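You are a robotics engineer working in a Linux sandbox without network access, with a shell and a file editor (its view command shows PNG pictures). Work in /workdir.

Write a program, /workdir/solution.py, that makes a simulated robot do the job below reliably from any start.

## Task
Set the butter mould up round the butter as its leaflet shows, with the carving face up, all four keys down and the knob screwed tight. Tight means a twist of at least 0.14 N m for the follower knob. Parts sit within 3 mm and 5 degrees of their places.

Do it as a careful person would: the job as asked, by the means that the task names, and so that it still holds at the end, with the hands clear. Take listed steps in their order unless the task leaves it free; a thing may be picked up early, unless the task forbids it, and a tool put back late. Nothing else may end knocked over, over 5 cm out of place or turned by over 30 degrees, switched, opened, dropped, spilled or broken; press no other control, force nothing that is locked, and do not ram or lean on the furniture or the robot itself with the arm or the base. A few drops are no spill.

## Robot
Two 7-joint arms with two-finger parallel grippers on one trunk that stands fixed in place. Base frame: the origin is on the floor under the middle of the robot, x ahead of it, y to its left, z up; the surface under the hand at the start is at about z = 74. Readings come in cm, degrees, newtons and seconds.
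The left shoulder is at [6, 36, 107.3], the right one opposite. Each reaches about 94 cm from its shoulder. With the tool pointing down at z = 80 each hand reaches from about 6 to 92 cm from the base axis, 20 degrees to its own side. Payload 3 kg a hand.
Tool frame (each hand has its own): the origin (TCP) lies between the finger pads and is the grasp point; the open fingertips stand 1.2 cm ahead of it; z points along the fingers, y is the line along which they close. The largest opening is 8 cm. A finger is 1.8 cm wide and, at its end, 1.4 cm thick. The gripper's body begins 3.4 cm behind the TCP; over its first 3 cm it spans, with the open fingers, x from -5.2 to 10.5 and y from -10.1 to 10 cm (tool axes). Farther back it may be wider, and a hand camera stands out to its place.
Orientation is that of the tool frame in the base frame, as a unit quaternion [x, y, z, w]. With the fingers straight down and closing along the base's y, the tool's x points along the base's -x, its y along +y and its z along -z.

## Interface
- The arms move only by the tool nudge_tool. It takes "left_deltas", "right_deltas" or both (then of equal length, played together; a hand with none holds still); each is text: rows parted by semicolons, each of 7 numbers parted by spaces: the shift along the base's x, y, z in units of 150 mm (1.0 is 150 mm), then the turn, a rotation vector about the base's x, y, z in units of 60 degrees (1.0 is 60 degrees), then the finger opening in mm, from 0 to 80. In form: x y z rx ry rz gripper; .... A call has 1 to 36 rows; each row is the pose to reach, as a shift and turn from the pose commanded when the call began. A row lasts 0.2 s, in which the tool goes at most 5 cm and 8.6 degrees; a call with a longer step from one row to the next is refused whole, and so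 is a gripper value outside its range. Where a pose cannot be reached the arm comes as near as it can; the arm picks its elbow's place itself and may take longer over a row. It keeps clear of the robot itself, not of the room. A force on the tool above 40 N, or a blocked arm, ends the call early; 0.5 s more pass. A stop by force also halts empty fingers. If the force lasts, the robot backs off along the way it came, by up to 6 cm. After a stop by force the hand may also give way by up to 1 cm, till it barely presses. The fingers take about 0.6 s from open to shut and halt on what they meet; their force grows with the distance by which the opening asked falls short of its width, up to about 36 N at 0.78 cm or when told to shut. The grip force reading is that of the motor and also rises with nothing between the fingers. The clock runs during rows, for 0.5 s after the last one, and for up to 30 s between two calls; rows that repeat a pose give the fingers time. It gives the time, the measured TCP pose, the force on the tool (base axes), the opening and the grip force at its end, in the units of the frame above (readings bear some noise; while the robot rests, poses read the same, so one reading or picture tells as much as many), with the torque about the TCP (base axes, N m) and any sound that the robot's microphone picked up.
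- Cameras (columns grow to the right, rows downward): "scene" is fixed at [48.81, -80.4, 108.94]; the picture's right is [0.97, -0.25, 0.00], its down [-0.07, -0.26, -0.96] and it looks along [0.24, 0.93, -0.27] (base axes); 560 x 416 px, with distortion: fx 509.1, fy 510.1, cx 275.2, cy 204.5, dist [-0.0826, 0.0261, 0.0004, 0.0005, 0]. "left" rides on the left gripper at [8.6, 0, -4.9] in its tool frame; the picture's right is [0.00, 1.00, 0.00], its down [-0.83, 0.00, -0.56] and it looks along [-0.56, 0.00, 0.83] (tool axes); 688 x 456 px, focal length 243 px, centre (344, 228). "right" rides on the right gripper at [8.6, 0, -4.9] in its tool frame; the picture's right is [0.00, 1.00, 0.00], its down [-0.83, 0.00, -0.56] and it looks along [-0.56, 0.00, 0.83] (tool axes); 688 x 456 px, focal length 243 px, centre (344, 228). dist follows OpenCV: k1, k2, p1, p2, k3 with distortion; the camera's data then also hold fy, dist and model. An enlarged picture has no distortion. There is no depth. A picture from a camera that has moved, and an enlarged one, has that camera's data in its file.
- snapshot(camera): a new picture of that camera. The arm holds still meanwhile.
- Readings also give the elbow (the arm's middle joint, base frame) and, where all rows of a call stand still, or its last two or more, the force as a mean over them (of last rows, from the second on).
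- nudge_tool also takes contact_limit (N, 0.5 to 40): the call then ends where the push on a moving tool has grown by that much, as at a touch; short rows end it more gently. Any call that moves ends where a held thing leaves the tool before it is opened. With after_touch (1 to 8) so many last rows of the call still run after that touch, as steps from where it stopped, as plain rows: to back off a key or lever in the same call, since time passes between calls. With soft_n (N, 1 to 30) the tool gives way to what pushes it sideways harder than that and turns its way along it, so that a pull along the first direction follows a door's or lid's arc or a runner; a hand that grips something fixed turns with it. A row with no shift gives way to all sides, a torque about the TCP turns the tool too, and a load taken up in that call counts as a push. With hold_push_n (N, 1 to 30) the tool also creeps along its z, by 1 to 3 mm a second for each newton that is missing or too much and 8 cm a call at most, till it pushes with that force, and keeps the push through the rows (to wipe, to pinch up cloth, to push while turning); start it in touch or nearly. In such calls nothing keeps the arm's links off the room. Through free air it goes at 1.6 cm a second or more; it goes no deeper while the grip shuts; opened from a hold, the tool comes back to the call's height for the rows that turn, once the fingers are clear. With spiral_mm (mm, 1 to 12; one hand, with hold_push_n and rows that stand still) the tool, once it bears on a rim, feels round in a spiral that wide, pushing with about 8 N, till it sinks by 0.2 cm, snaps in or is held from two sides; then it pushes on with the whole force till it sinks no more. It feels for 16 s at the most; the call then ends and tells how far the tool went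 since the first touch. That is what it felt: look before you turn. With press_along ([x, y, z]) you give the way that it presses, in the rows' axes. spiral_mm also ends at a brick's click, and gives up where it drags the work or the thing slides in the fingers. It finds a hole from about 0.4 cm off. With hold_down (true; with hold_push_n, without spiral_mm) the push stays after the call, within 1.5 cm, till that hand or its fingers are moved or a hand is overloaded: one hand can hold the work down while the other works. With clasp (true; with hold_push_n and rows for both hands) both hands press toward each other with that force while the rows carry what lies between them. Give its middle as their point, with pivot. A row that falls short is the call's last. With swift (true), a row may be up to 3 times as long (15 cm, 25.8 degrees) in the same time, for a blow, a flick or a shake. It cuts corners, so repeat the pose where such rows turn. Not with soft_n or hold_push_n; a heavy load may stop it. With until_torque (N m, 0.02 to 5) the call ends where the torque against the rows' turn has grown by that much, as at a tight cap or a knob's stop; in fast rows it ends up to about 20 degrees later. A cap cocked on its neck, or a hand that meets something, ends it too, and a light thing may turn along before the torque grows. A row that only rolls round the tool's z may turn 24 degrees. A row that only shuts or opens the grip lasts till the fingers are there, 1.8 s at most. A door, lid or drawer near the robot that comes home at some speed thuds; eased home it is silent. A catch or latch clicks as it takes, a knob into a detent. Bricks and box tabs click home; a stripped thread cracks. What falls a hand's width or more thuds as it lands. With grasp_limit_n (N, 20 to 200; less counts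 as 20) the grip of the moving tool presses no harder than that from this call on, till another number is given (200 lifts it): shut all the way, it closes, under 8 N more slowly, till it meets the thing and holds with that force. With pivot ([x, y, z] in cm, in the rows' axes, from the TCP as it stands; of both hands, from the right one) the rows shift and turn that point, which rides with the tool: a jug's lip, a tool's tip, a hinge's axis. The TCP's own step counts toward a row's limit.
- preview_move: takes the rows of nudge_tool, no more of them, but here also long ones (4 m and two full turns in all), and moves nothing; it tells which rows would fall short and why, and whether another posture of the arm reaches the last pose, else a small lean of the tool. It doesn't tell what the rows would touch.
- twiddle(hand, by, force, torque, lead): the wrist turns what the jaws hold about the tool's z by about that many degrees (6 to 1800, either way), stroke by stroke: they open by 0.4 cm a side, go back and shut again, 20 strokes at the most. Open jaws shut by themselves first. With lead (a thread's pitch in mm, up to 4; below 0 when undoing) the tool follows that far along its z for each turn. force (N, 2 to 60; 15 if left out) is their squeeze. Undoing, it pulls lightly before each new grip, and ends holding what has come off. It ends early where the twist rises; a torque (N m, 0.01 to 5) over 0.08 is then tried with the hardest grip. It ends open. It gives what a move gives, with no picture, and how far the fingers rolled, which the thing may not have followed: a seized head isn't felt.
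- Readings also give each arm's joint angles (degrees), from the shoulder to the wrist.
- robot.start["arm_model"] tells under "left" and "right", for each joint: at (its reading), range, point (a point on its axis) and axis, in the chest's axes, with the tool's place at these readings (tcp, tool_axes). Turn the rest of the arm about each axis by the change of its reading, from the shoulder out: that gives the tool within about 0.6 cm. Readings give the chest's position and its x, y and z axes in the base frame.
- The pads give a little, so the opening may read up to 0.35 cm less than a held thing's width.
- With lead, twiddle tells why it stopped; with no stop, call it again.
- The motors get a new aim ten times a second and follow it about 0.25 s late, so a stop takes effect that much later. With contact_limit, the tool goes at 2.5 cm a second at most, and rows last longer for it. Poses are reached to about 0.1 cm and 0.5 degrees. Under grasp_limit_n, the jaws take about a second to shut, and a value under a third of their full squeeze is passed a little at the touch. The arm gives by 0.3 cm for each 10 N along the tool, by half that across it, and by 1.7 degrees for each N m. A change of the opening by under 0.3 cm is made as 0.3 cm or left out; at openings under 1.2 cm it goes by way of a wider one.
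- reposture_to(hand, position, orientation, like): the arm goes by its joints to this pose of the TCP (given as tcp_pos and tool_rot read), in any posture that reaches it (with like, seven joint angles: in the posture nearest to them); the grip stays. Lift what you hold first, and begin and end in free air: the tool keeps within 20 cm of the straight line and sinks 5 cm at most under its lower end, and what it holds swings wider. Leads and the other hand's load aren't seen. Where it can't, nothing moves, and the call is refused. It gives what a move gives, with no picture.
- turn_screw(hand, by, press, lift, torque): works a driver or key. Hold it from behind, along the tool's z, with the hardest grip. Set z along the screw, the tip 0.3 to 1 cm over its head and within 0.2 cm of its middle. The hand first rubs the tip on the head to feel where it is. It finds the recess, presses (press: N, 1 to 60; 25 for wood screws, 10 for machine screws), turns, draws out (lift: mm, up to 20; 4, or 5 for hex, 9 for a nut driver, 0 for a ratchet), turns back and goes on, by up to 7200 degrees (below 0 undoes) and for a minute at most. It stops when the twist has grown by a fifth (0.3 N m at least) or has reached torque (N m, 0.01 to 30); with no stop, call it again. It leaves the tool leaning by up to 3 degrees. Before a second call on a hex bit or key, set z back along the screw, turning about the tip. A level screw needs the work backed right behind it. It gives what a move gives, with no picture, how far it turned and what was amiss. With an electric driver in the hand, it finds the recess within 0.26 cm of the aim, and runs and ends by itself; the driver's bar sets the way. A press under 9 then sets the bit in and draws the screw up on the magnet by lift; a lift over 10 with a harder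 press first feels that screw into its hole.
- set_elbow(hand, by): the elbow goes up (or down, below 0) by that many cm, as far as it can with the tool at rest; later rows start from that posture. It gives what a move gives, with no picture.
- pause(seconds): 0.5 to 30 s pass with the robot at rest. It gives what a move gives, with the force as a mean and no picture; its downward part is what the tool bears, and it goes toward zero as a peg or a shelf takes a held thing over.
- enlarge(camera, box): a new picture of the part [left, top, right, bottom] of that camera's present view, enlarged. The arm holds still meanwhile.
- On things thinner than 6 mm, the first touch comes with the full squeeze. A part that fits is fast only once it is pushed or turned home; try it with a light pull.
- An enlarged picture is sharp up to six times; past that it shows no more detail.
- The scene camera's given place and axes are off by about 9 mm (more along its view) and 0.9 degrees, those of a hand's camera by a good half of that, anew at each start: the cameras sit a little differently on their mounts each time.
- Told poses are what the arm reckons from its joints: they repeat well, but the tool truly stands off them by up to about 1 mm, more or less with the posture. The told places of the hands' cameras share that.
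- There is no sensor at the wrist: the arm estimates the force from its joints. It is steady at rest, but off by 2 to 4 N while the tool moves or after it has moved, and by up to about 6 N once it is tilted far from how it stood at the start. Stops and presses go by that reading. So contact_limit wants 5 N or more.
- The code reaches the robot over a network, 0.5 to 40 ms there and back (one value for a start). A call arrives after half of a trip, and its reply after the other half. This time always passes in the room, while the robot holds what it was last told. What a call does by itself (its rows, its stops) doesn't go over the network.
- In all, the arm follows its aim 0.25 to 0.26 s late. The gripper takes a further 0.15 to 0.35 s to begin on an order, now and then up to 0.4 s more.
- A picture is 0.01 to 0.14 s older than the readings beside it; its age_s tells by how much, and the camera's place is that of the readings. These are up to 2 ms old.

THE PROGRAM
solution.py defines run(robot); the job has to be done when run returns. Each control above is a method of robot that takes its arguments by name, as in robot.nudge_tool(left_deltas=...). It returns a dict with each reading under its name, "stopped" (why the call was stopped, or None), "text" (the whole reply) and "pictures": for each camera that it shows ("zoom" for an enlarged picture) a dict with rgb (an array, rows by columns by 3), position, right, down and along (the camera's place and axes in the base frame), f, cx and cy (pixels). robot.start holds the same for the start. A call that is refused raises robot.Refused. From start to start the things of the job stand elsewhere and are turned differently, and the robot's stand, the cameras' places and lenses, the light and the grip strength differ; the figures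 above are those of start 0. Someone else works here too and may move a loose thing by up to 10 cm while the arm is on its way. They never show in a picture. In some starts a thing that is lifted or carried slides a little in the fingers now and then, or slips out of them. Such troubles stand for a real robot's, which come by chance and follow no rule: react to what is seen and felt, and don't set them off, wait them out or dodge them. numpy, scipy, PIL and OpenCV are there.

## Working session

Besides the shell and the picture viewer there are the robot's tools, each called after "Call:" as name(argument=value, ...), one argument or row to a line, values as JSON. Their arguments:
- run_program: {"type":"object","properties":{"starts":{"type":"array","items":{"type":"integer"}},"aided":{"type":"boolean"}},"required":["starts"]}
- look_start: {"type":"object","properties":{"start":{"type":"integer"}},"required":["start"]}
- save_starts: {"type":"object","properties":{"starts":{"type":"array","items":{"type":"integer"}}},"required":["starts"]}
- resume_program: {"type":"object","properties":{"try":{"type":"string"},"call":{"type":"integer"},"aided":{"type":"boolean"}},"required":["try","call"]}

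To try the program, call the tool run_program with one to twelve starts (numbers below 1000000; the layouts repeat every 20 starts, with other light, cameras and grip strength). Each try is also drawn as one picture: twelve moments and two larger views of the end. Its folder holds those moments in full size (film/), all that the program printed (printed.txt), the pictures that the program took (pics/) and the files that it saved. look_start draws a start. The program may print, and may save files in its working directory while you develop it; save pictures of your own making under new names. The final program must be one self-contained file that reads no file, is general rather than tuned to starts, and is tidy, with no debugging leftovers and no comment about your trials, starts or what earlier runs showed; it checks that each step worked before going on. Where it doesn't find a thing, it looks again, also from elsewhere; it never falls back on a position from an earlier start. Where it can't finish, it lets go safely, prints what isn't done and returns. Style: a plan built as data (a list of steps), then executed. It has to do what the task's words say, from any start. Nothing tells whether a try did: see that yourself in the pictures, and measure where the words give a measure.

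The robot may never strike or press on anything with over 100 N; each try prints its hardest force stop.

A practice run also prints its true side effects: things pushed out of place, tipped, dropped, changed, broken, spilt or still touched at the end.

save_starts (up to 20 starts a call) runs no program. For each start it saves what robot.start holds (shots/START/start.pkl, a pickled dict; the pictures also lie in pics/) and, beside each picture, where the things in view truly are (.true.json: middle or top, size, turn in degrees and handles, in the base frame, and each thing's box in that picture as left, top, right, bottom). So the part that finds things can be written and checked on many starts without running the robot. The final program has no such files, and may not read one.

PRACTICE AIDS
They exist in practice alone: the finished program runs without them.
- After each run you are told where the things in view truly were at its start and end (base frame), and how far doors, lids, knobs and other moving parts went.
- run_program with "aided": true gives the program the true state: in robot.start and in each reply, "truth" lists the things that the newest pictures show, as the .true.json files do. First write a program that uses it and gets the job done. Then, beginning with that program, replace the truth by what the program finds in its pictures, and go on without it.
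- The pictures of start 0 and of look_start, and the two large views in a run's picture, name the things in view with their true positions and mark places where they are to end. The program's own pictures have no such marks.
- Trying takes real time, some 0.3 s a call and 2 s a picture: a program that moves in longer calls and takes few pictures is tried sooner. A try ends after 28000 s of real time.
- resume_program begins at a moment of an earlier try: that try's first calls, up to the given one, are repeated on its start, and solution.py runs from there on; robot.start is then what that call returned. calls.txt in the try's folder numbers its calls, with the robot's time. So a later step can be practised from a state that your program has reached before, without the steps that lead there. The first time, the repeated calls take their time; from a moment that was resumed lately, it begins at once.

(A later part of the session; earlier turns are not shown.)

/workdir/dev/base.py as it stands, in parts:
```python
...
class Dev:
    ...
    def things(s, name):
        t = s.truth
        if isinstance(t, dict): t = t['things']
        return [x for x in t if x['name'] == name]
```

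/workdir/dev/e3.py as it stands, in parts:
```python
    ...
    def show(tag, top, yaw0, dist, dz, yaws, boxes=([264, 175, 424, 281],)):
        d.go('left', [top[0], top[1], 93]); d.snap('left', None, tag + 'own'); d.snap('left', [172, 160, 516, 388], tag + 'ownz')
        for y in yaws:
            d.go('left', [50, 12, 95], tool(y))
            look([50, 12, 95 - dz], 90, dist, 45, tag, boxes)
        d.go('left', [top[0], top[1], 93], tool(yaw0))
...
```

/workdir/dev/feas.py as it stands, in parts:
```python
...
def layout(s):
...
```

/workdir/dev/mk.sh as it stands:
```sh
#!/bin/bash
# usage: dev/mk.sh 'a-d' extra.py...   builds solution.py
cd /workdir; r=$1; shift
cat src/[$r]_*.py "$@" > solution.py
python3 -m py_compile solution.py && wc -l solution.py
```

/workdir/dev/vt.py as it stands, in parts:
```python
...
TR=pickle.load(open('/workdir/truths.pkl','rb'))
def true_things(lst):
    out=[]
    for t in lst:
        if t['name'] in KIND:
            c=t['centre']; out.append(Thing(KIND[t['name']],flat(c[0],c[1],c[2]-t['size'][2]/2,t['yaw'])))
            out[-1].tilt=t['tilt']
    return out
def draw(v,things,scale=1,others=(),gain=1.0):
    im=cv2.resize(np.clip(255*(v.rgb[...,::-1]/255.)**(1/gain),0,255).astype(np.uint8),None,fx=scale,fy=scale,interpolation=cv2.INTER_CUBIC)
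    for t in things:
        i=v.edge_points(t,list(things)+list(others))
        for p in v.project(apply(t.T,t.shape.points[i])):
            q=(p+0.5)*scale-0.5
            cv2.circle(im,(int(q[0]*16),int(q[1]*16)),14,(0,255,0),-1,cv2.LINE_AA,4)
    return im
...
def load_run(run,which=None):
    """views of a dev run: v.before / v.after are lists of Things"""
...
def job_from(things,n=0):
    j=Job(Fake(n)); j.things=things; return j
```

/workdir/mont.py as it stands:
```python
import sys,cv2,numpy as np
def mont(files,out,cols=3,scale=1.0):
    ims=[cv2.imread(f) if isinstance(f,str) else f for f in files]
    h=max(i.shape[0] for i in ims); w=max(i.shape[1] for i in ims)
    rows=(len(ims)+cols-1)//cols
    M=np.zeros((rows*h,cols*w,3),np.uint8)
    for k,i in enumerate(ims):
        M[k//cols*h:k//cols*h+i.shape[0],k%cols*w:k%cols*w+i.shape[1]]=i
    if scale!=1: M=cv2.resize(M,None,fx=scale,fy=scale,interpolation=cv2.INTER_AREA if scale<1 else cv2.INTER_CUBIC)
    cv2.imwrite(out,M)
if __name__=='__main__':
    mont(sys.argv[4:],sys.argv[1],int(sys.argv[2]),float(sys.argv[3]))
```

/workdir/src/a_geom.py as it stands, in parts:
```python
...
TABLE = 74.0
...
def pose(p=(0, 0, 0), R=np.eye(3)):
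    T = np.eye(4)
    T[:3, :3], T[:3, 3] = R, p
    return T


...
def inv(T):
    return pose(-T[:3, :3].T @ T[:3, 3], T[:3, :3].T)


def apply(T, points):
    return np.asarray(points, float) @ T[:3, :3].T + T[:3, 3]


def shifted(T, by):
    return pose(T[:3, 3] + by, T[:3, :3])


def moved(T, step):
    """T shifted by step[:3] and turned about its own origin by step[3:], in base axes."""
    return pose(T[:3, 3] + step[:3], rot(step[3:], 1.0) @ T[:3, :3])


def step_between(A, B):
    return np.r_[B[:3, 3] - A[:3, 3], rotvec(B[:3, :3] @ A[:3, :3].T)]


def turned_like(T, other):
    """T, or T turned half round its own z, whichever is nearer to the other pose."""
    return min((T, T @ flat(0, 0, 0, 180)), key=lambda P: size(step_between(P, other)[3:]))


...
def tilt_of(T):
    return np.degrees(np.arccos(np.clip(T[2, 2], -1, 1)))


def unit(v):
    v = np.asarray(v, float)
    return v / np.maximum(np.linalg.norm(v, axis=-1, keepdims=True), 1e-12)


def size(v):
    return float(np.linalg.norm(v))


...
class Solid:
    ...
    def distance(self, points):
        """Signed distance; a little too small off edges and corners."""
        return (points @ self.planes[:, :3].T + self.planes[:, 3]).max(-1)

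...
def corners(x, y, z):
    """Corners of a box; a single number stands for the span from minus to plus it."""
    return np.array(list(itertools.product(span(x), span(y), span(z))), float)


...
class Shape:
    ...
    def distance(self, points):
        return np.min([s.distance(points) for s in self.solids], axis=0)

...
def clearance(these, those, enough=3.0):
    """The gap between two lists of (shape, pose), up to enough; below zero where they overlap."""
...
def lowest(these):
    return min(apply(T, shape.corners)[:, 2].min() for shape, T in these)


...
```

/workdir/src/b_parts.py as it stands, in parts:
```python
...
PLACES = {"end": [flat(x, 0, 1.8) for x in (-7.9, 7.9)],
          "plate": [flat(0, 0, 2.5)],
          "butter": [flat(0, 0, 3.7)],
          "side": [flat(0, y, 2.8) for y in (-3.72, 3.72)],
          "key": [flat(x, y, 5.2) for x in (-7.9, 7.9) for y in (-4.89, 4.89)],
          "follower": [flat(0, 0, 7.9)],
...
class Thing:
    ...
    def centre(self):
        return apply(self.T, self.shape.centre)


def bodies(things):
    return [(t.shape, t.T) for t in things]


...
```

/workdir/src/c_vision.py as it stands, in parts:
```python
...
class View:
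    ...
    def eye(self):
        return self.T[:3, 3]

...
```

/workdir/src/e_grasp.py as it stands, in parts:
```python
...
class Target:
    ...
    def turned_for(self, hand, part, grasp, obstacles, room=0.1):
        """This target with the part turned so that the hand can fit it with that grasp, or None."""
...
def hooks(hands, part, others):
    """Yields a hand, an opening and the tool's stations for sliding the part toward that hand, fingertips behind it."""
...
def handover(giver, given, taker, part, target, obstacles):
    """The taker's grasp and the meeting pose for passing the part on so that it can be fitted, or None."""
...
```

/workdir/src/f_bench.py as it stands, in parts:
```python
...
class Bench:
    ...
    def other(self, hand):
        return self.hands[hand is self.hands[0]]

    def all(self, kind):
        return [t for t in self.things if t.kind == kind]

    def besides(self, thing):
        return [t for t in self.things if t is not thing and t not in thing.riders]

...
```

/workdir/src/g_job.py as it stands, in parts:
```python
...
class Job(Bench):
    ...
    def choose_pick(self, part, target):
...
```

```bash
cd /workdir && for r in 064_start106 064_start108 064_start110; do echo == $r; grep -nE "DROP|!!|best_in|examine|choose|draw_nearer" runs/$r/log.txt | tail -22 | cut -c1-170; done; sed -n 80,120p dev/hooks.py; cat dev/vt.py | head -40
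```

```text
== 064_start106
317:  > draw_nearer key@[58.66 10.73 77.25]/23/t90 call 457 t 846.9
318:  !! fit_part the key lies where no hand can take it
322:   examine [v134,v135] sole@[67.7   4.93 75.45]/95/t0 sol 198/266 end 167/208 end 185/236 pla 0/1 but 84/85 sid 229/275 sid 247/291 key 74/86 key 72/78 key 70/76 true
332:  examine [v136,v137] key@[58.67 10.73 77.3 ]/23/t90 key 131/169 true[ 0.03 -0.13 -0.1 ] 
333:  choose_pick key@[58.67 10.73 77.3 ]/23/t90 [None,None] JNone (30s)
334:  > draw_nearer key@[58.67 10.73 77.3 ]/23/t90 call 468 t 898.0
335:  !! fit_part the key lies where no hand can take it
339:   examine [v138,v139] sole@[67.7   4.94 75.44]/95/t0 sol 197/267 end 165/208 end 184/236 pla 0/1 but 83/84 sid 232/275 sid 244/291 key 65/86 key 71/79 key 68/76 true
349:  examine [v140,v141] key@[58.66 10.72 77.32]/23/t90 key 136/169 true[ 0.04 -0.12 -0.12] 
350:  choose_pick key@[58.66 10.72 77.32]/23/t90 [None,None] JNone (30s)
351:  > draw_nearer key@[58.66 10.72 77.32]/23/t90 call 479 t 949.9
352:  !! fit_part the key lies where no hand can take it
356:   examine [v142,v143] sole@[67.71  4.91 75.47]/95/t0 sol 194/266 end 168/209 end 177/230 pla 0/1 but 83/85 sid 225/275 sid 242/289 key 67/86 key 69/78 key 68/76 true
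366:  examine [v144,v145] key@[58.67 10.7  77.29]/23/t90 key 138/169 true[ 0.03 -0.1  -0.09] 
367:  choose_pick key@[58.67 10.7  77.29]/23/t90 [None,None] JNone (30s)
368:  > draw_nearer key@[58.67 10.7  77.29]/23/t90 call 490 t 1000.9
369:  !! fit_part the key lies where no hand can take it
373:   examine [v146,v147] sole@[67.69  4.93 75.47]/95/t0 sol 194/268 end 167/210 end 177/230 pla 0/1 but 82/84 sid 234/276 sid 243/291 key 70/86 key 68/78 key 71/76 true
383:  examine [v148,v149] key@[58.66 10.7  77.29]/23/t90 key 134/170 true[ 0.04 -0.1  -0.09] 
384:  choose_pick key@[58.66 10.7  77.29]/23/t90 [None,None] JNone (31s)
385:  > draw_nearer key@[58.66 10.7  77.29]/23/t90 call 501 t 1052.8
386:  !! fit_part the key lies where no hand can take it
== 064_start108
98:   best_in plate 0.60 plate@[ 55.14 -17.71  74.18]/4/t0 
99:   best_in plate 0.92 plate@[ 55.48 -17.3   76.02]/3/t33 (20s)
100:   examine [v50,v51] plate@[ 55.53 -17.27  76.14]/-177/t34 pla 460/503 true[-0.03  0.07 -0.04] 
101:  choose_pick plate@[ 55.53 -17.27  76.14]/-177/t34 [left,G(p[5.83 0.   1.03] z[-0.26  0.   -0.97] y[0. 1. 0.] w5.8 r-20 o6.549999999999979)] J[  62.65   25.46   48.5
104:  choose_pick plate@[ 55.52 -17.27  76.13]/-177/t34 [None,None] JNone (52s)
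105:  > draw_nearer plate@[ 55.52 -17.27  76.13]/-177/t34 call 171 t 407.0
106:  !! fit_part the plate lies where no hand can take it
110:   examine [v54,v55] sole@[62.56 -2.84 75.43]/93/t0 sol 328/435 end 330/429 end 329/395 true[-0.06  0.04 -0.03] 
114:  examine [v56,v57] plate@[ 55.54 -17.27  76.14]/-177/t34 pla 489/535 true[-0.04  0.07 -0.04] 
115:  choose_pick plate@[ 55.54 -17.27  76.14]/-177/t34 [None,None] JNone (51s)
116:  > draw_nearer plate@[ 55.54 -17.27  76.14]/-177/t34 call 183 t 461.7
117:  !! fit_part the plate lies where no hand can take it
121:   examine [v58,v59] sole@[62.56 -2.84 75.45]/93/t0 sol 329/437 end 349/429 end 328/396 true[-0.06  0.04 -0.05] 
125:  examine [v60,v61] plate@[ 55.53 -17.25  76.15]/-177/t34 pla 493/535 true[-0.03  0.05 -0.05] 
126:  choose_pick plate@[ 55.53 -17.25  76.15]/-177/t34 [left,G(p[5.83 0.   1.03] z[-0.26  0.   -0.97] y[0. 1. 0.] w5.8 r-20 o6.549999999999979)] J[  62.6    25.47   48.3
131:  !! fit_part the plate does not come free
135:   examine [v64,v65] sole@[62.55 -2.84 75.42]/93/t0 sol 329/432 end 352/430 end 326/396 true[-0.05  0.04 -0.02] 
139:  examine [v66,v67] plate@[ 55.5  -17.62  76.12]/-175/t33 pla 498/535 true[-0.1   0.02 -0.02] 
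140:  choose_pick plate@[ 55.5  -17.62  76.12]/-175/t33 [left,G(p[5.83 0.   1.03] z[-0.26  0.   -0.97] y[0. 1. 0.] w5.8 r-20 o6.549999999999979)] J[  63.25   24.5    49.9
143:  choose_pick plate@[ 55.49 -17.61  76.13]/-175/t34 [None,None] JNone (50s)
144:  > draw_nearer plate@[ 55.49 -17.61  76.13]/-175/t34 call 223 t 634.3
145:  !! fit_part the plate lies where no hand can take it
== 064_start110
334:  > draw_nearer key@[54.72 12.39 74.33]/105/t90 call 475 t 889.5
335:  !! fit_part the key lies where no hand can take it
339:   examine [v144,v145] sole@[68.24 10.42 75.38]/81/t0 sol 213/279 end 154/203 end 181/244 but 79/110 sid 199/236 sid 243/291 key 68/81 key 65/77 key 47/58 true[-0.04 
349:  examine [v146,v147] key@[54.72 12.37 74.36]/105/t90 key 149/179 true[-0.02 -0.07  0.04] 
350:  choose_pick key@[54.72 12.37 74.36]/105/t90 [None,None] JNone (34s)
351:  > draw_nearer key@[54.72 12.37 74.36]/105/t90 call 488 t 942.2
352:  !! fit_part the key lies where no hand can take it
356:   examine [v148,v149] sole@[68.3  10.45 75.39]/82/t0 sol 219/280 end 147/202 end 179/240 but 81/110 sid 205/238 sid 244/292 key 67/76 key 65/77 key 49/63 true[-0.1  
366:  examine [v150,v151] key@[54.74 12.39 74.35]/105/t90 key 149/179 true[-0.04 -0.09  0.05] 
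367:  choose_pick key@[54.74 12.39 74.35]/105/t90 [None,None] JNone (33s)
368:  > draw_nearer key@[54.74 12.39 74.35]/105/t90 call 501 t 994.8
369:  !! fit_part the key lies where no hand can take it
373:   examine [v152,v153] sole@[68.28 10.35 75.37]/81/t0 sol 219/280 end 150/202 end 180/245 but 79/110 sid 206/238 sid 242/291 key 58/70 key 64/77 key 59/75 true[-0.08 
383:  examine [v154,v155] key@[54.7  12.4  74.29]/105/t90 key 148/179 true[ 0.   -0.1   0.11] 
384:  choose_pick key@[54.7  12.4  74.29]/105/t90 [None,None] JNone (33s)
385:  > draw_nearer key@[54.7  12.4  74.29]/105/t90 call 514 t 1047.3
386:  !! fit_part the key lies where no hand can take it
390:   examine [v156,v157] sole@[68.25 10.26 75.37]/82/t0 sol 217/280 end 152/205 end 176/246 but 81/110 sid 208/236 sid 247/291 key 68/81 key 59/77 key 47/58 true[-0.05 
400:  examine [v158,v159] key@[54.72 12.38 74.34]/105/t90 key 147/179 true[-0.02 -0.08  0.06] 
401:  choose_pick key@[54.72 12.38 74.34]/105/t90 [None,None] JNone (32s)
402:  > draw_nearer key@[54.72 12.38 74.34]/105/t90 call 527 t 1100.2
403:  !! fit_part the key lies where no hand can take it
trace(Job,'measure',post=lambda s,a,r:'off%s F%s ae%s'%(off(s,a[0].held),a[0].force,G['aimerr'][:3]))
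trace(Job,'choose_pick',post=lambda s,a,r:'%s %s J%s'%(fmt(a[0]),fmt(r),r[0] and np.array(r[0].posture(r[1].tool(a[0].T)))))
trace(Job,'examine',post=lambda s,a,r:'%s %s %s %s'%(fmt(r),fmt(a[0]),sup(),vs_truth(a[0])))
trace(Job,'free_slide',post=lambda s,a,r:fmt(r))
trace(Job,'misfit',post=lambda s,a,r:'%s %.2f %s %s %s'%(fmt(a[0]),r,list(G['step'].values())[0],sup(),vs_truth(a[1])))
_gg=Hand.grip_gently; _sq=Hand.squeeze
def sq(s,o):
    F=_sq(s,o); G['soft'].append('%.2f>%.2f/%.1f'%(o,s.gap,np.mean(F))); return F
Hand.squeeze=sq
def gg(s,w,st):
    G['soft']=[]
    try: _gg(s,w,st)
    finally:
        a=G['soft']; G['soft']=None
        log('closings %.0fN n%d'%(st,len(a)),*a[::-1])
Hand.grip_gently=gg
_grip=Hand.grip
def grip(s,o,**k):
    _grip(s,o,**k)
    if G.get('soft') is None: log('grip %s %.2f gap %.2f N %.1f'%(s.name,s.opening,s.gap,s.grip_force))
Hand.grip=grip
#trace(Hand,'grip',post=lambda s,a,r:'%s %.2f gap %.2f N %.1f'%(s.name,s.opening,s.gap,s.readings[s.name+'_grip_force']))
_run=run
def run(robot):
    try: _run(Spy(robot))
    except Exception as e:
        log(traceback.format_exc()); print('EXC',repr(e)[:200])
    flush_view(); log('end, calls',G['calls'],'cpu %.0f'%time.process_time())
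import sys,pickle,time,glob
sys.path.insert(0,'/workdir')
for f in sorted(glob.glob('/workdir/src/[a-g]_*.py')): exec(compile(open(f).read(),f,'exec'))
from mont import mont
np.set_printoptions(precision=3,suppress=True,linewidth=170)
KIND={'mould sole':'sole','mould end':'end','mould side':'side','mould key':'key','carved print plate':'plate','butter block':'butter','mould follower':'follower','follower knob':'knob','mould rack':'rack','mould parts board':'board','mould leaflet':'leaflet'}
TR=pickle.load(open('/workdir/truths.pkl','rb'))
def true_things(lst):
    out=[]
    for t in lst:
        if t['name'] in KIND:
            c=t['centre']; out.append(Thing(KIND[t['name']],flat(c[0],c[1],c[2]-t['size'][2]/2,t['yaw'])))
            out[-1].tilt=t['tilt']
    return out
def draw(v,things,scale=1,others=(),gain=1.0):
    im=cv2.resize(np.clip(255*(v.rgb[...,::-1]/255.)**(1/gain),0,255).astype(np.uint8),None,fx=scale,fy=scale,interpolation=cv2.INTER_CUBIC)
    for t in things:
        i=v.edge_points(t,list(things)+list(others))
        for p in v.project(apply(t.T,t.shape.points[i])):
            q=(p+0.5)*scale-0.5
            cv2.circle(im,(int(q[0]*16),int(q[1]*16)),14,(0,255,0),-1,cv2.LINE_AA,4)
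    return im
def load_views(path,mounts):
    out=[]
    for l in pickle.load(open(path,'rb')):
        h=l['cam']
        if h=='scene': continue
        v=View(l['pic'],mounts[h],fingers(pose(*l['poses'][h]),l['gaps'][h])); v.tag=l['tag']; v.hand=h; v.log=l; out.append(v)
    return out

def start_views(s):
    d=pickle.load(open(f'/workdir/shots/{s}/start.pkl','rb'))
    return [View(d['pictures'][h],Mount(),fingers(pose(d[h+'_tcp_pos'],Rotation.from_quat(d[h+'_tool_rot']).as_matrix()),8)) for h in('left','right')]

def load_log(path,mounts=None):
    mounts=mounts or {'left':Mount(),'right':Mount()}
    out=[]
    for l in pickle.load(open(path,'rb')):
        T=l['told']; pic=dict(right=T[:3,0],down=T[:3,1],along=T[:3,2],position=T[:3,3],f=l['f'],cx=l['middle'][0]+0.5,cy=l['middle'][1]+0.5,rgb=l['rgb'])
        v=View(pic,mounts[l['hand']],fingers(l['tool'],l['gap'])+gripper(l['otool'],l['ogap'])); v.tag=l['tag']; v.hand=l['hand']; v.log=l; out.append(v)
```

```bash
cd /workdir && export OMP_NUM_THREADS=1 OPENBLAS_NUM_THREADS=1 && sed -n 40,80p dev/vt.py; cat dev/mont.py 2>/dev/null || cat mont.py; cat > v/t1.py <<'E'
exec(open('/workdir/dev/vt.py').read())
ims=[]
for run,vs in (('064_start106',[148,149]),('064_start108',[66,67]),('064_start110',[158,159])):
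    V=load_run(run,vs)
    for v in (V.values() if isinstance(V,dict) else V):
        ims.append(cv2.resize(draw(v,[]),(516,342)))
cv2.imwrite('v/show.png',np.vstack([np.hstack(ims[i:i+2]) for i in (0,2,4)]))
E
python3 v/t1.py
```

```text
        v=View(pic,mounts[l['hand']],fingers(l['tool'],l['gap'])+gripper(l['otool'],l['ogap'])); v.tag=l['tag']; v.hand=l['hand']; v.log=l; out.append(v)
    return out

def load_run(run,which=None):
    """views of a dev run: v.before / v.after are lists of Things"""
    path=glob.glob('/workdir/runs/%s*/log.pkl'%run)[0]; out={}
    with open(path,'rb') as f:
        while True:
            try: l=pickle.load(f)
            except EOFError: break
            if which is not None and l['tag'] not in which: continue
            T=l['told']; m=Mount(); m.error=l['mount']; m.known=bool(np.any(m.error))
            pic=dict(right=T[:3,0],down=T[:3,1],along=T[:3,2],position=T[:3,3],f=l['f'],cx=l['middle'][0]+0.5,cy=l['middle'][1]+0.5,rgb=cv2.imdecode(l['rgb'],1))
            v=View(pic,m,fingers(l['tool'],l['gap'])+gripper(l['otool'],l['ogap'])); v.log=l; v.n=l['tag']
            v.before=[Thing(k,T) for k,T in l['before']]; v.after=[Thing(k,T) for k,T in l['after']]; out[l['tag']]=v
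    return out

class Fake:
    def __init__(s,n=0): s.start=pickle.load(open(f'/workdir/shots/{n}/start.pkl','rb'))
def job_from(things,n=0):
    j=Job(Fake(n)); j.things=things; return j
import sys,cv2,numpy as np
def mont(files,out,cols=3,scale=1.0):
    ims=[cv2.imread(f) if isinstance(f,str) else f for f in files]
    h=max(i.shape[0] for i in ims); w=max(i.shape[1] for i in ims)
    rows=(len(ims)+cols-1)//cols
    M=np.zeros((rows*h,cols*w,3),np.uint8)
    for k,i in enumerate(ims):
        M[k//cols*h:k//cols*h+i.shape[0],k%cols*w:k%cols*w+i.shape[1]]=i
    if scale!=1: M=cv2.resize(M,None,fx=scale,fy=scale,interpolation=cv2.INTER_AREA if scale<1 else cv2.INTER_CUBIC)
    cv2.imwrite(out,M)
if __name__=='__main__':
    mont(sys.argv[4:],sys.argv[1],int(sys.argv[2]),float(sys.argv[3]))
```

View /workdir/v/show.png

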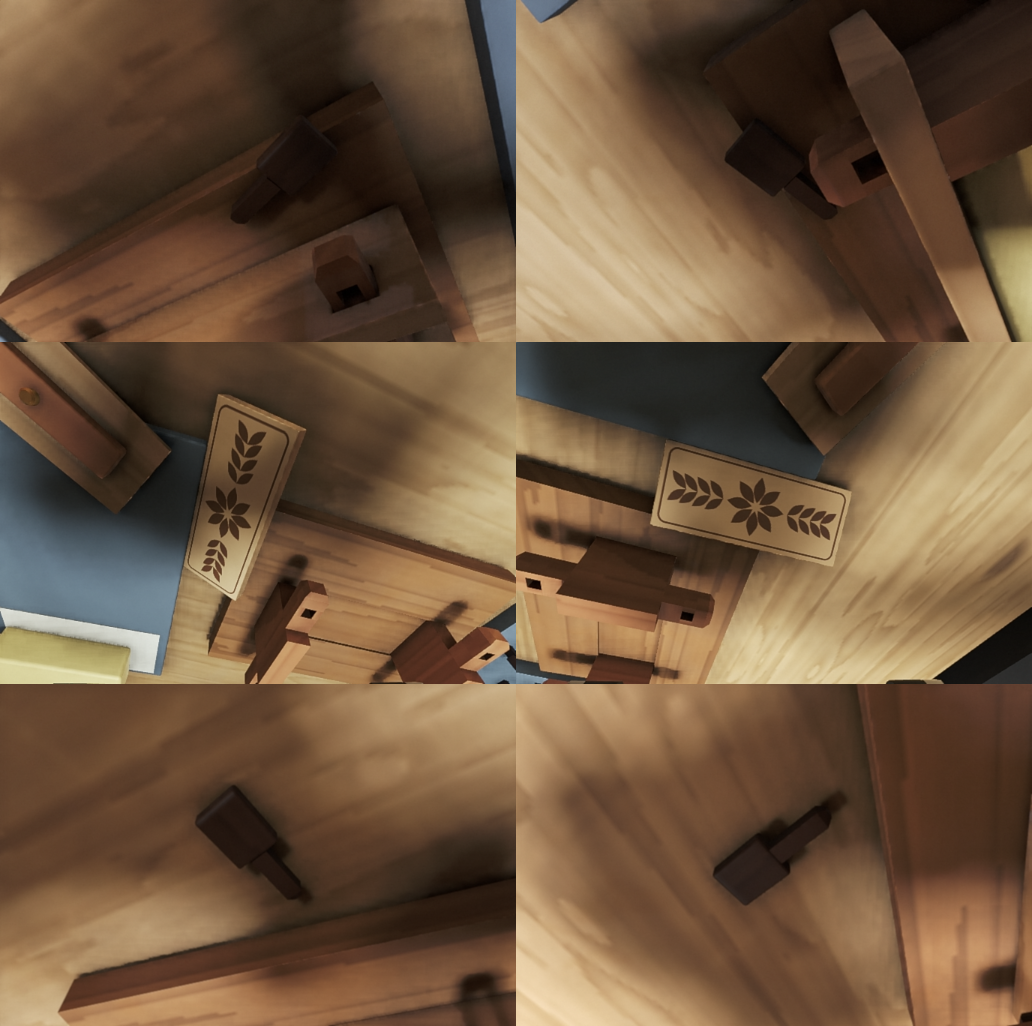

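```bash
cd /workdir && cat src/a_geom.py | sed -n 1,224p; cat dev/feas.py | head -40
```

```text
"""Sets up the butter mould: ends, print plate, butter, sides, keys, follower, knob.

Lengths are in cm and angles in degrees unless a name says otherwise. A pose is a 4x4 matrix.
"""
import collections
import contextlib
import itertools
import time

import cv2
import numpy as np
from scipy.ndimage import maximum_filter
from scipy.spatial import ConvexHull
from scipy.spatial.transform import Rotation

X, Y, Z = np.eye(3)
TABLE = 74.0


# ---------------------------------------------------------------- poses

def rot(axis, degrees):
    return Rotation.from_rotvec(np.radians(degrees) * np.asarray(axis, float)).as_matrix()


def rotvec(R):
    """Rotation vector in degrees."""
    return Rotation.from_matrix(R).as_rotvec(degrees=True)


def pose(p=(0, 0, 0), R=np.eye(3)):
    T = np.eye(4)
    T[:3, :3], T[:3, 3] = R, p
    return T


def flat(x, y, z, yaw=0.0):
    return pose((x, y, z), rot(Z, yaw))


def inv(T):
    return pose(-T[:3, :3].T @ T[:3, 3], T[:3, :3].T)


def apply(T, points):
    return np.asarray(points, float) @ T[:3, :3].T + T[:3, 3]


def shifted(T, by):
    return pose(T[:3, 3] + by, T[:3, :3])


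def moved(T, step):
    """T shifted by step[:3] and turned about its own origin by step[3:], in base axes."""
    return pose(T[:3, 3] + step[:3], rot(step[3:], 1.0) @ T[:3, :3])


def step_between(A, B):
    return np.r_[B[:3, 3] - A[:3, 3], rotvec(B[:3, :3] @ A[:3, :3].T)]


def turned_like(T, other):
    """T, or T turned half round its own z, whichever is nearer to the other pose."""
    return min((T, T @ flat(0, 0, 0, 180)), key=lambda P: size(step_between(P, other)[3:]))


def yaw_of(T):
    return np.degrees(np.arctan2(T[1, 0], T[0, 0]))


def tilt_of(T):
    return np.degrees(np.arccos(np.clip(T[2, 2], -1, 1)))


def unit(v):
    v = np.asarray(v, float)
    return v / np.maximum(np.linalg.norm(v, axis=-1, keepdims=True), 1e-12)


def size(v):
    return float(np.linalg.norm(v))


# ---------------------------------------------------------------- shapes

class Solid:
    """A convex piece, given by points on its hull."""

    def __init__(self, points):
        self.hull = ConvexHull(np.asarray(points, float))
        self.corners = self.hull.points[self.hull.vertices]
        _, first = np.unique(self.hull.equations.round(4) + 0.0, axis=0, return_index=True)
        self.planes = self.hull.equations[first]
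        self.centre = (self.corners.min(0) + self.corners.max(0)) / 2
        self.radius = np.linalg.norm(self.corners - self.centre, axis=1).max()

    def distance(self, points):
        """Signed distance; a little too small off edges and corners."""
        return (points @ self.planes[:, :3].T + self.planes[:, 3]).max(-1)

    def edges(self):
        hull = self.hull
        for i, others in enumerate(hull.neighbors):
            for k, j in enumerate(others):
                n1, n2 = hull.equations[i, :3], hull.equations[j, :3]
                if i < j and n1 @ n2 < 0.9999:
                    a, b = hull.points[np.delete(hull.simplices[i], k)]
                    yield a, b, n1, n2

    def hides(self, eye, points, margin):
        """Which of the points lie behind this piece, grown by the margin, as seen from the eye."""
        rays = points - eye
        reach = np.linalg.norm(rays, axis=1)
        rays = rays / reach[:, None]
        off = self.centre - eye
        near = np.flatnonzero(off @ off - (rays @ off) ** 2 < (self.radius + 2 * margin) ** 2)
        slope = rays[near] @ self.planes[:, :3].T
        slope[np.abs(slope) < 1e-9] = 1e-9
        t = (margin - self.planes[:, :3] @ eye - self.planes[:, 3]) / slope
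        enter = np.where(slope < 0, t, 0).max(1)
        leave = np.minimum(np.where(slope > 0, t, 1e9).min(1), reach[near])
        hidden = np.zeros(len(points), bool)
        hidden[near] = leave - enter > 0.06
        return hidden


def span(v):
    return (-v, v) if np.isscalar(v) else v


def corners(x, y, z):
    """Corners of a box; a single number stands for the span from minus to plus it."""
    return np.array(list(itertools.product(span(x), span(y), span(z))), float)


def box(x, y, z):
    return Solid(corners(x, y, z))


def rounded_box(x, y, z, radius):
    inner = corners(*[(span(v)[0] + radius, span(v)[1] - radius) for v in (x, y, z)])
    ball = unit([d for d in itertools.product((0, 0.58, 1), repeat=3) if max(d) == 1])
    return Solid([c + radius * np.sign(c - inner.mean(0)) * d for c in inner for d in ball])


def circle(radius, z, n=24):
    a = np.arange(n) * 2 * np.pi / n
    return np.c_[radius * np.cos(a), radius * np.sin(a), np.full(n, z)]


def lathe(*profile):
    return Solid(np.vstack([circle(r, z) for r, z in profile]))


class Shape:
    """Convex pieces, and points along the edges that a picture of them can show."""

    def __init__(self, solids, spacing, marks=()):
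        self.solids = solids
        self.corners = np.vstack([s.corners for s in solids])
        self.centre = (self.corners.min(0) + self.corners.max(0)) / 2
        self.radius = np.linalg.norm(self.corners - self.centre, axis=1).max()
        self.inner = np.vstack([(s.corners + s.centre) / 2 for s in solids])
        rows = []
        edges = [e for s in solids for e in s.edges()]
        for a, b, n1, n2 in edges:
            rows += [np.r_[p, unit(b - a), n1, n2, w] for p, w in self._along(a, b, spacing)]
        rows = np.array(rows)
        rows = rows[self._on_crease(rows[:, :3], rows[:, 3:6]) | (np.sum(rows[:, 6:9] * rows[:, 9:12], 1) > 0.82)]
        for loop, normal in marks:
            for a, b in zip(loop, np.roll(loop, -1, 0)):
                rows = np.vstack([rows] + [np.r_[p, unit(b - a), normal, -normal, w] for p, w in self._along(a, b, spacing)])
        rows = rows[np.sort(np.unique(rows[:, :3].round(3) + 0.0, axis=0, return_index=True)[1])]
        self.points, self.tangents, self.n1, self.n2 = rows[:, :12].reshape(-1, 4, 3).transpose(1, 0, 2)
        self.weights = rows[:, 12]
        self.smooth = np.sum(self.n1 * self.n2, 1) > 0.82

    @staticmethod
    def _along(a, b, spacing):
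        n = max(1, round(size(b - a) / spacing))
        return [(a + (b - a) * (k + 0.5) / n, min(1.0, size(b - a) / n / spacing)) for k in range(n)]

    def _on_crease(self, points, tangents):
        """False where two pieces join flush, so that no edge shows."""
        u = unit(np.cross(tangents, [0.31, 0.53, 0.79]))
        v = np.cross(tangents, u)
        ring = circle(0.01, 0, 48)
        probes = points[:, None] + ring[:, :1] * u[:, None] + ring[:, 1:2] * v[:, None]
        share = (self.distance(probes) < 1e-6).mean(1)
        return (np.abs(share - 0.5) > 0.05) & (share < 0.95)

    def distance(self, points):
        return np.min([s.distance(points) for s in self.solids], axis=0)

    def hides(self, eye, points, margin=0.0):
        return np.any([s.hides(eye, points, margin) for s in self.solids], axis=0)

    def outline(self, eye):
        """Indices of the edge points that the eye sees, were nothing else in the way."""
        rays = self.points - eye
        rim = np.sum(rays * self.n1, 1) * np.sum(rays * self.n2, 1) < 0
        index = np.flatnonzero(rim | ~self.smooth)
        return index[~self.hides(eye, self.points[index])]


def clearance(these, those, enough=3.0):
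    """The gap between two lists of (shape, pose), up to enough; below zero where they overlap."""
    gap = enough
    for (a, A), (b, B) in itertools.product(these, those):
        if size(apply(A, a.centre) - apply(B, b.centre)) - a.radius - b.radius < gap:
            for first, second, T in ((a, b, inv(B) @ A), (b, a, inv(A) @ B)):
                points = apply(T, first.points)
                points = points[np.linalg.norm(points - second.centre, axis=1) < second.radius + gap]
                gap = min(gap, second.distance(points).min(initial=gap))
    return gap


def lowest(these):
    return min(apply(T, shape.corners)[:, 2].min() for shape, T in these)


def resting(shape, R, spot):
    """The pose of a shape so turned that has its middle over the spot and its lowest point level with it."""
    return pose(spot - np.r_[(R @ shape.centre)[:2], (shape.corners @ R[2]).min()], R)
exec(open('/workdir/dev/vt.py').read())
LF=pickle.load(open('/workdir/leaflets.pkl','rb')); LF.update({1:flat(95.3,-10.3,74,-89),2:flat(92,-6,74,-91),7:flat(98,-5,74,-95)})
def layout(s):
    th=true_things(TR[s]); j=job_from(th,s); so=j.sole
    for t in th:
        if t.kind=='butter' and s in(1,2): t.T=[x for x in load_run('018_start2%d'%s,[39-2*(s-1)])[39-2*(s-1)].after if x.kind=='butter'][0].T
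        elif t.tilt>1 and t.kind!='knob': t.T=shifted(t.T,0.5*Z)
    th.append(Thing('leaflet',LF[s]))
    sl=j.free_slide(bodies(j.besides(so))) if j.overreach(so.T)>0.5 else 0*X
    if sl is None: print(s,'hemmed'); sl=j.free_slide(bodies([t for t in j.besides(so) if t.kind in FITTINGS[:3]]))
    so.T=shifted(so.T,sl)
    for e,P in zip(j.all('end'),PLACES['end']): e.T=so.T@P
    return j,sl
if __name__=='__main__' and len(sys.argv)>1:
  for s in (range(20) if len(sys.argv)<3 else map(int,sys.argv[2].split(','))):
    j,sl=layout(s); so=j.sole; out='%2d slide %s'%(s,sl[:2].round(0))
    for k in sys.argv[1].split(','):
        p=j.all(k)[0]; t0=time.time()
        try: h,g=j.choose_pick(p,j.target(k,0)); out+=' | %s %s %s pitch %.0f roll %d o%.1f sp%.1f'%(k,h.name[0],g.T[:3,3].round(1),np.degrees(np.arcsin(g.T[0,2])),g.roll,g.opening,g.span)
        except (Trouble,AttributeError): out+=' | %s NONE'%k
        out+=' %.0fs'%(time.time()-t0); p.T=so.T@PLACES[k][0]
    print(out,flush=True)
```

```bash
cd /workdir && export OMP_NUM_THREADS=1 OPENBLAS_NUM_THREADS=1 && cat > dev/dropsim.py <<'E'
"""Offline rigid-body drops, to get plausible rest poses for testing the grasp planner."""
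import sys; argv=sys.argv; sys.argv=argv[:1]
exec(open('/workdir/dev/feas.py').read())
from scipy.ndimage import map_coordinates
H=0.25
def surface(shape,sp=0.6):
    lo,hi=shape.corners.min(0),shape.corners.max(0)
    g=np.stack(np.meshgrid(*[np.linspace(a,b,max(2,int((b-a)/sp)+2)) for a,b in zip(lo,hi)],indexing='ij'),-1).reshape(-1,3)
    d=shape.distance(g); vol=g[d<1e-6]
    pts=np.vstack([g[(d<1e-6)&(d>-0.1)],shape.points[::max(1,len(shape.points)//120)],shape.corners[::max(1,len(shape.corners)//60)]])
    return pts,vol
def sdf(things,c,r=24):
    o=np.r_[c[:2]-r,72.]; n=np.array([2*r/H,2*r/H,20/H]).astype(int)
    G=np.broadcast_to((o[2]+H*np.arange(n[2])-TABLE).astype('f'),n).copy()
    for t in things:
        for s in t.shape.solids:
            P=apply(t.T,s.corners); a=np.clip(((P.min(0)-0.8-o)/H).astype(int),0,n); b=np.clip(((P.max(0)+0.8-o)/H).astype(int)+1,0,n)
            if (b<=a).any(): continue
            g=np.stack(np.meshgrid(*[o[i]+H*np.arange(a[i],b[i]) for i in range(3)],indexing='ij'),-1)
            Ti=inv(t.T); d=np.array([s.distance(apply(Ti,x)) for x in g])
            v=G[a[0]:b[0],a[1]:b[1],a[2]:b[2]]; np.minimum(v,d,out=v)
    return o,G
def simulate(part,T,v,w,things,mu=0.5,tmax=0.9):
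    pts,vol=surface(part.shape); c=vol.mean(0); q=vol-c; I=(np.sum(q*q)*np.eye(3)-q.T@q)/len(q); pts=pts-c
    p=apply(T,c); R=T[:3,:3].copy(); o,G=sdf(things,p); dt=4e-4; Ii=np.linalg.inv(I)
    E=np.vstack([np.eye(3),-np.eye(3)])*0.4
    for k in range(int(tmax/dt)):
        r=pts@R.T; x=(p+r-o)/H; d=map_coordinates(G,x.T,order=1,mode='nearest'); i=np.flatnonzero(d<0)
        F=np.array([0,0,-981.]); M=np.zeros(3)
        if len(i):
            g=map_coordinates(G,(x[i,None]+E).reshape(-1,3).T,order=1,mode='nearest').reshape(-1,6); n=unit(g[:,:3]-g[:,3:])
            W=np.array([[0,-w[2],w[1]],[w[2],0,-w[0]],[-w[1],w[0],0]]); u=v+r[i]@W.T; un=np.sum(u*n,1)
            wt=-d[i]/max(-d[i].sum(),1e-9)
            fn=np.maximum(0,wt*(-d[i]*1.2e5-260*un)); ut=u-un[:,None]*n; s=np.linalg.norm(ut,axis=1)
            f=fn[:,None]*n-(np.minimum(mu*fn,wt*s*500)/np.maximum(s,1e-9))[:,None]*ut
            F=F+f.sum(0); A=r[i].T@f; M=np.array([A[1,2]-A[2,1],A[2,0]-A[0,2],A[0,1]-A[1,0]])
            w=w*(1-3*dt)
        v=v+dt*F; w=w+dt*R@Ii@R.T@M; p=p+dt*v; a=w*dt; K=np.array([[0,-a[2],a[1]],[a[2],0,-a[0]],[-a[1],a[0],0]]); R=(np.eye(3)+K+K@K/2)@R
        if k>900 and size(v)<0.3 and size(w)<0.05: break
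    R=Rotation.from_matrix(R).as_matrix()
    return pose(p-R@c,R)
ORDER=[('end',0),('end',1),('plate',0),('butter',0),('side',0),('side',1),('key',0),('key',1),('key',2),('key',3),('follower',0),('knob',0)]
if __name__=='__main__':
    rng=np.random.default_rng(int(argv[1])); out=[]
    for s in range(20):
        j,sl=layout(s); so=j.sole
        for e,t in zip(j.all('end'),[t for t in true_things(TR[s]) if t.kind=='end']): e.T=t.T
        for kind,n in ORDER:
            part=j.all(kind)[n]; goal=turned_like(so.T@PLACES[kind][n],part.T); others=j.besides(part); start=part.T
            if rng.random()<(0.5 if kind=='key' else 1 if kind in('end','side') else 1):
                level=max(apply(t.T,t.shape.corners)[:,2].max() for t in others if t.kind!='leaflet')+2
                a=shifted(start,(level-start[2,3])*Z); b=shifted(goal,(level-goal[2,3])*Z)
                if rng.random()<0.5: T=shifted(start,rng.uniform(2.5,10)*Z); v=rng.uniform(0,5)*Z
                else:
                    u=rng.random(); st=step_between(a,b); T=moved(a,u*st); v=12*unit(st[:3])
                T=simulate(part,moved(T,np.r_[0,0,0,rng.normal(0,3,3)]),v+rng.normal(0,2,3),rng.normal(0,1.0,3),others)
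                out.append(dict(layout=s,kind=kind,n=n,i=j.things.index(part),things=[(t.kind,T if t is part else t.T) for t in j.things]))
                part.T=T; print(s,kind,n,part.centre.round(1),'tilt %.0f'%tilt_of(T),'cl %.2f'%clearance(bodies([part]),bodies(others)),flush=True)
            part.T=goal
        pickle.dump(out,open('/workdir/v/drops%s.pkl'%argv[1],'wb'))
E
nohup python3 dev/dropsim.py 1 > v/ds1.txt 2>&1 &
sleep 45; cat v/ds1.txt | head -30
```

```text
0 end 0 [63.6 35.6 76.7] tilt 90 cl -0.02
0 end 1 [64.5 11.1 77.4] tilt 78 cl -0.06
0 plate 0 [ 68.3 -12.5  80.6] tilt 54 cl -0.36
0 butter 0 [ 79.3 -21.7  77.2] tilt 0 cl -0.01
0 side 0 [74.1 18.7 79.1] tilt 12 cl -0.01
0 side 1 [75.2  1.2 76.3] tilt 121 cl -0.23
0 key 1 [70.9 11.3 74.4] tilt 90 cl 0.08
0 key 2 [66.4 17.3 76.9] tilt 90 cl -0.13
0 follower 0 [ 62.6 -17.   83. ] tilt 110 cl -0.01
0 knob 0 [61.1 11.7 76.3] tilt 7 cl -0.17
1 end 0 [65.2 31.8 79.5] tilt 2 cl -0.01
1 end 1 [58.  15.6 76.7] tilt 91 cl -0.02
1 plate 0 [ 70.8 -30.9  75.7] tilt 0 cl -0.01
1 butter 0 [ 88.8 -29.2  76.1] tilt 0 cl 0.31
1 side 0 [77. 24. 79.] tilt 6 cl -0.01
1 side 1 [77.1 22.1 76.5] tilt 90 cl -0.01
1 key 3 [60.3 11.7 76.2] tilt 90 cl -0.01
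1 follower 0 [ 56.4 -34.7  76.7] tilt 12 cl -0.08
1 knob 0 [61.3 -4.7 86.5] tilt 11 cl -0.74
2 end 0 [66.8 37.1 79.5] tilt 1 cl -0.01
2 end 1 [66.1 31.1 79.5] tilt 3 cl -0.01
2 plate 0 [ 68.4 -35.8  75.7] tilt 0 cl -0.01
2 butter 0 [ 88.  -25.7  76.6] tilt 15 cl -0.14
2 side 0 [76.6 24.9 79. ] tilt 0 cl -0.01
2 side 1 [83.8 27.9 79. ] tilt 0 cl -0.01
2 key 1 [69.9 18.1 76.2] tilt 90 cl -0.01
2 key 3 [77.  -8.3 74.4] tilt 90 cl 2.64
2 follower 0 [ 52.2 -30.4  76.3] tilt 5 cl -0.04
2 knob 0 [44.8  3.1 76.3] tilt 162 cl 3.00
3 end 0 [62.1 33.4 79.5] tilt 2 cl -0.01
```

```bash
cd /workdir && export OMP_NUM_THREADS=1 OPENBLAS_NUM_THREADS=1 && cat > dev/cover.py <<'E'
"""cover.py SEED [kinds|indices]: which dropped poses the planner can take"""
import sys; argv=sys.argv; sys.argv=argv[:1]
exec(open('/workdir/dev/vt.py').read())
def case(d):
    j=job_from([Thing(k,T) for k,T in d['things']],d['layout']); part=j.things[d['i']]
    j.fitted={('follower',0):j.all('follower')[0],('end',0):j.all('end')[0],('end',1):j.all('end')[1]}
    return j,part,j.target(d['kind'],d['n'])
def plausible(j,part):
    c=min(clearance(bodies([part]),bodies(j.besides(part))),lowest(bodies([part]))-TABLE); return -0.25<c<0.15
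def load(seed): return pickle.load(open('/workdir/v/drops%s.pkl'%seed,'rb'))
if __name__=='__main__' and len(argv)>1:
    sel=argv[2].split(',') if len(argv)>2 else None
    for i,d in enumerate(load(argv[1])):
        if sel and d['kind'] not in sel and str(i) not in sel: continue
        j,part,target=case(d)
        if not plausible(j,part): continue
        t0=time.process_time(); h,g=j.choose_pick(part,target); ob=bodies(j.besides(part))
        if g: r='FIT' if target.turned_for(h,part,g,ob) and g.T[2,2]<-0.7 else 'PASS' if handover(h,g,j.other(h),part,target,ob) else 'LAY'
        else: r='HOOK' if next(hooks(j.hands,part,j.besides(part)),None) else 'NONE'
        print(i,d['layout'],d['kind'],d['n'],part.centre.round(1),'tilt %.0f'%tilt_of(part.T),r,'roll %d'%g.roll if g else '','%.0fs'%(time.process_time()-t0),flush=True)
E
(while pgrep -f dropsim.py >/dev/null; do sleep 3; done; python3 dev/cover.py 1 > v/cov1.txt 2>&1) > /dev/null 2>&1 &
dev/mk.sh a-h dev/hooks.py
```

```text
1956 solution.py
```

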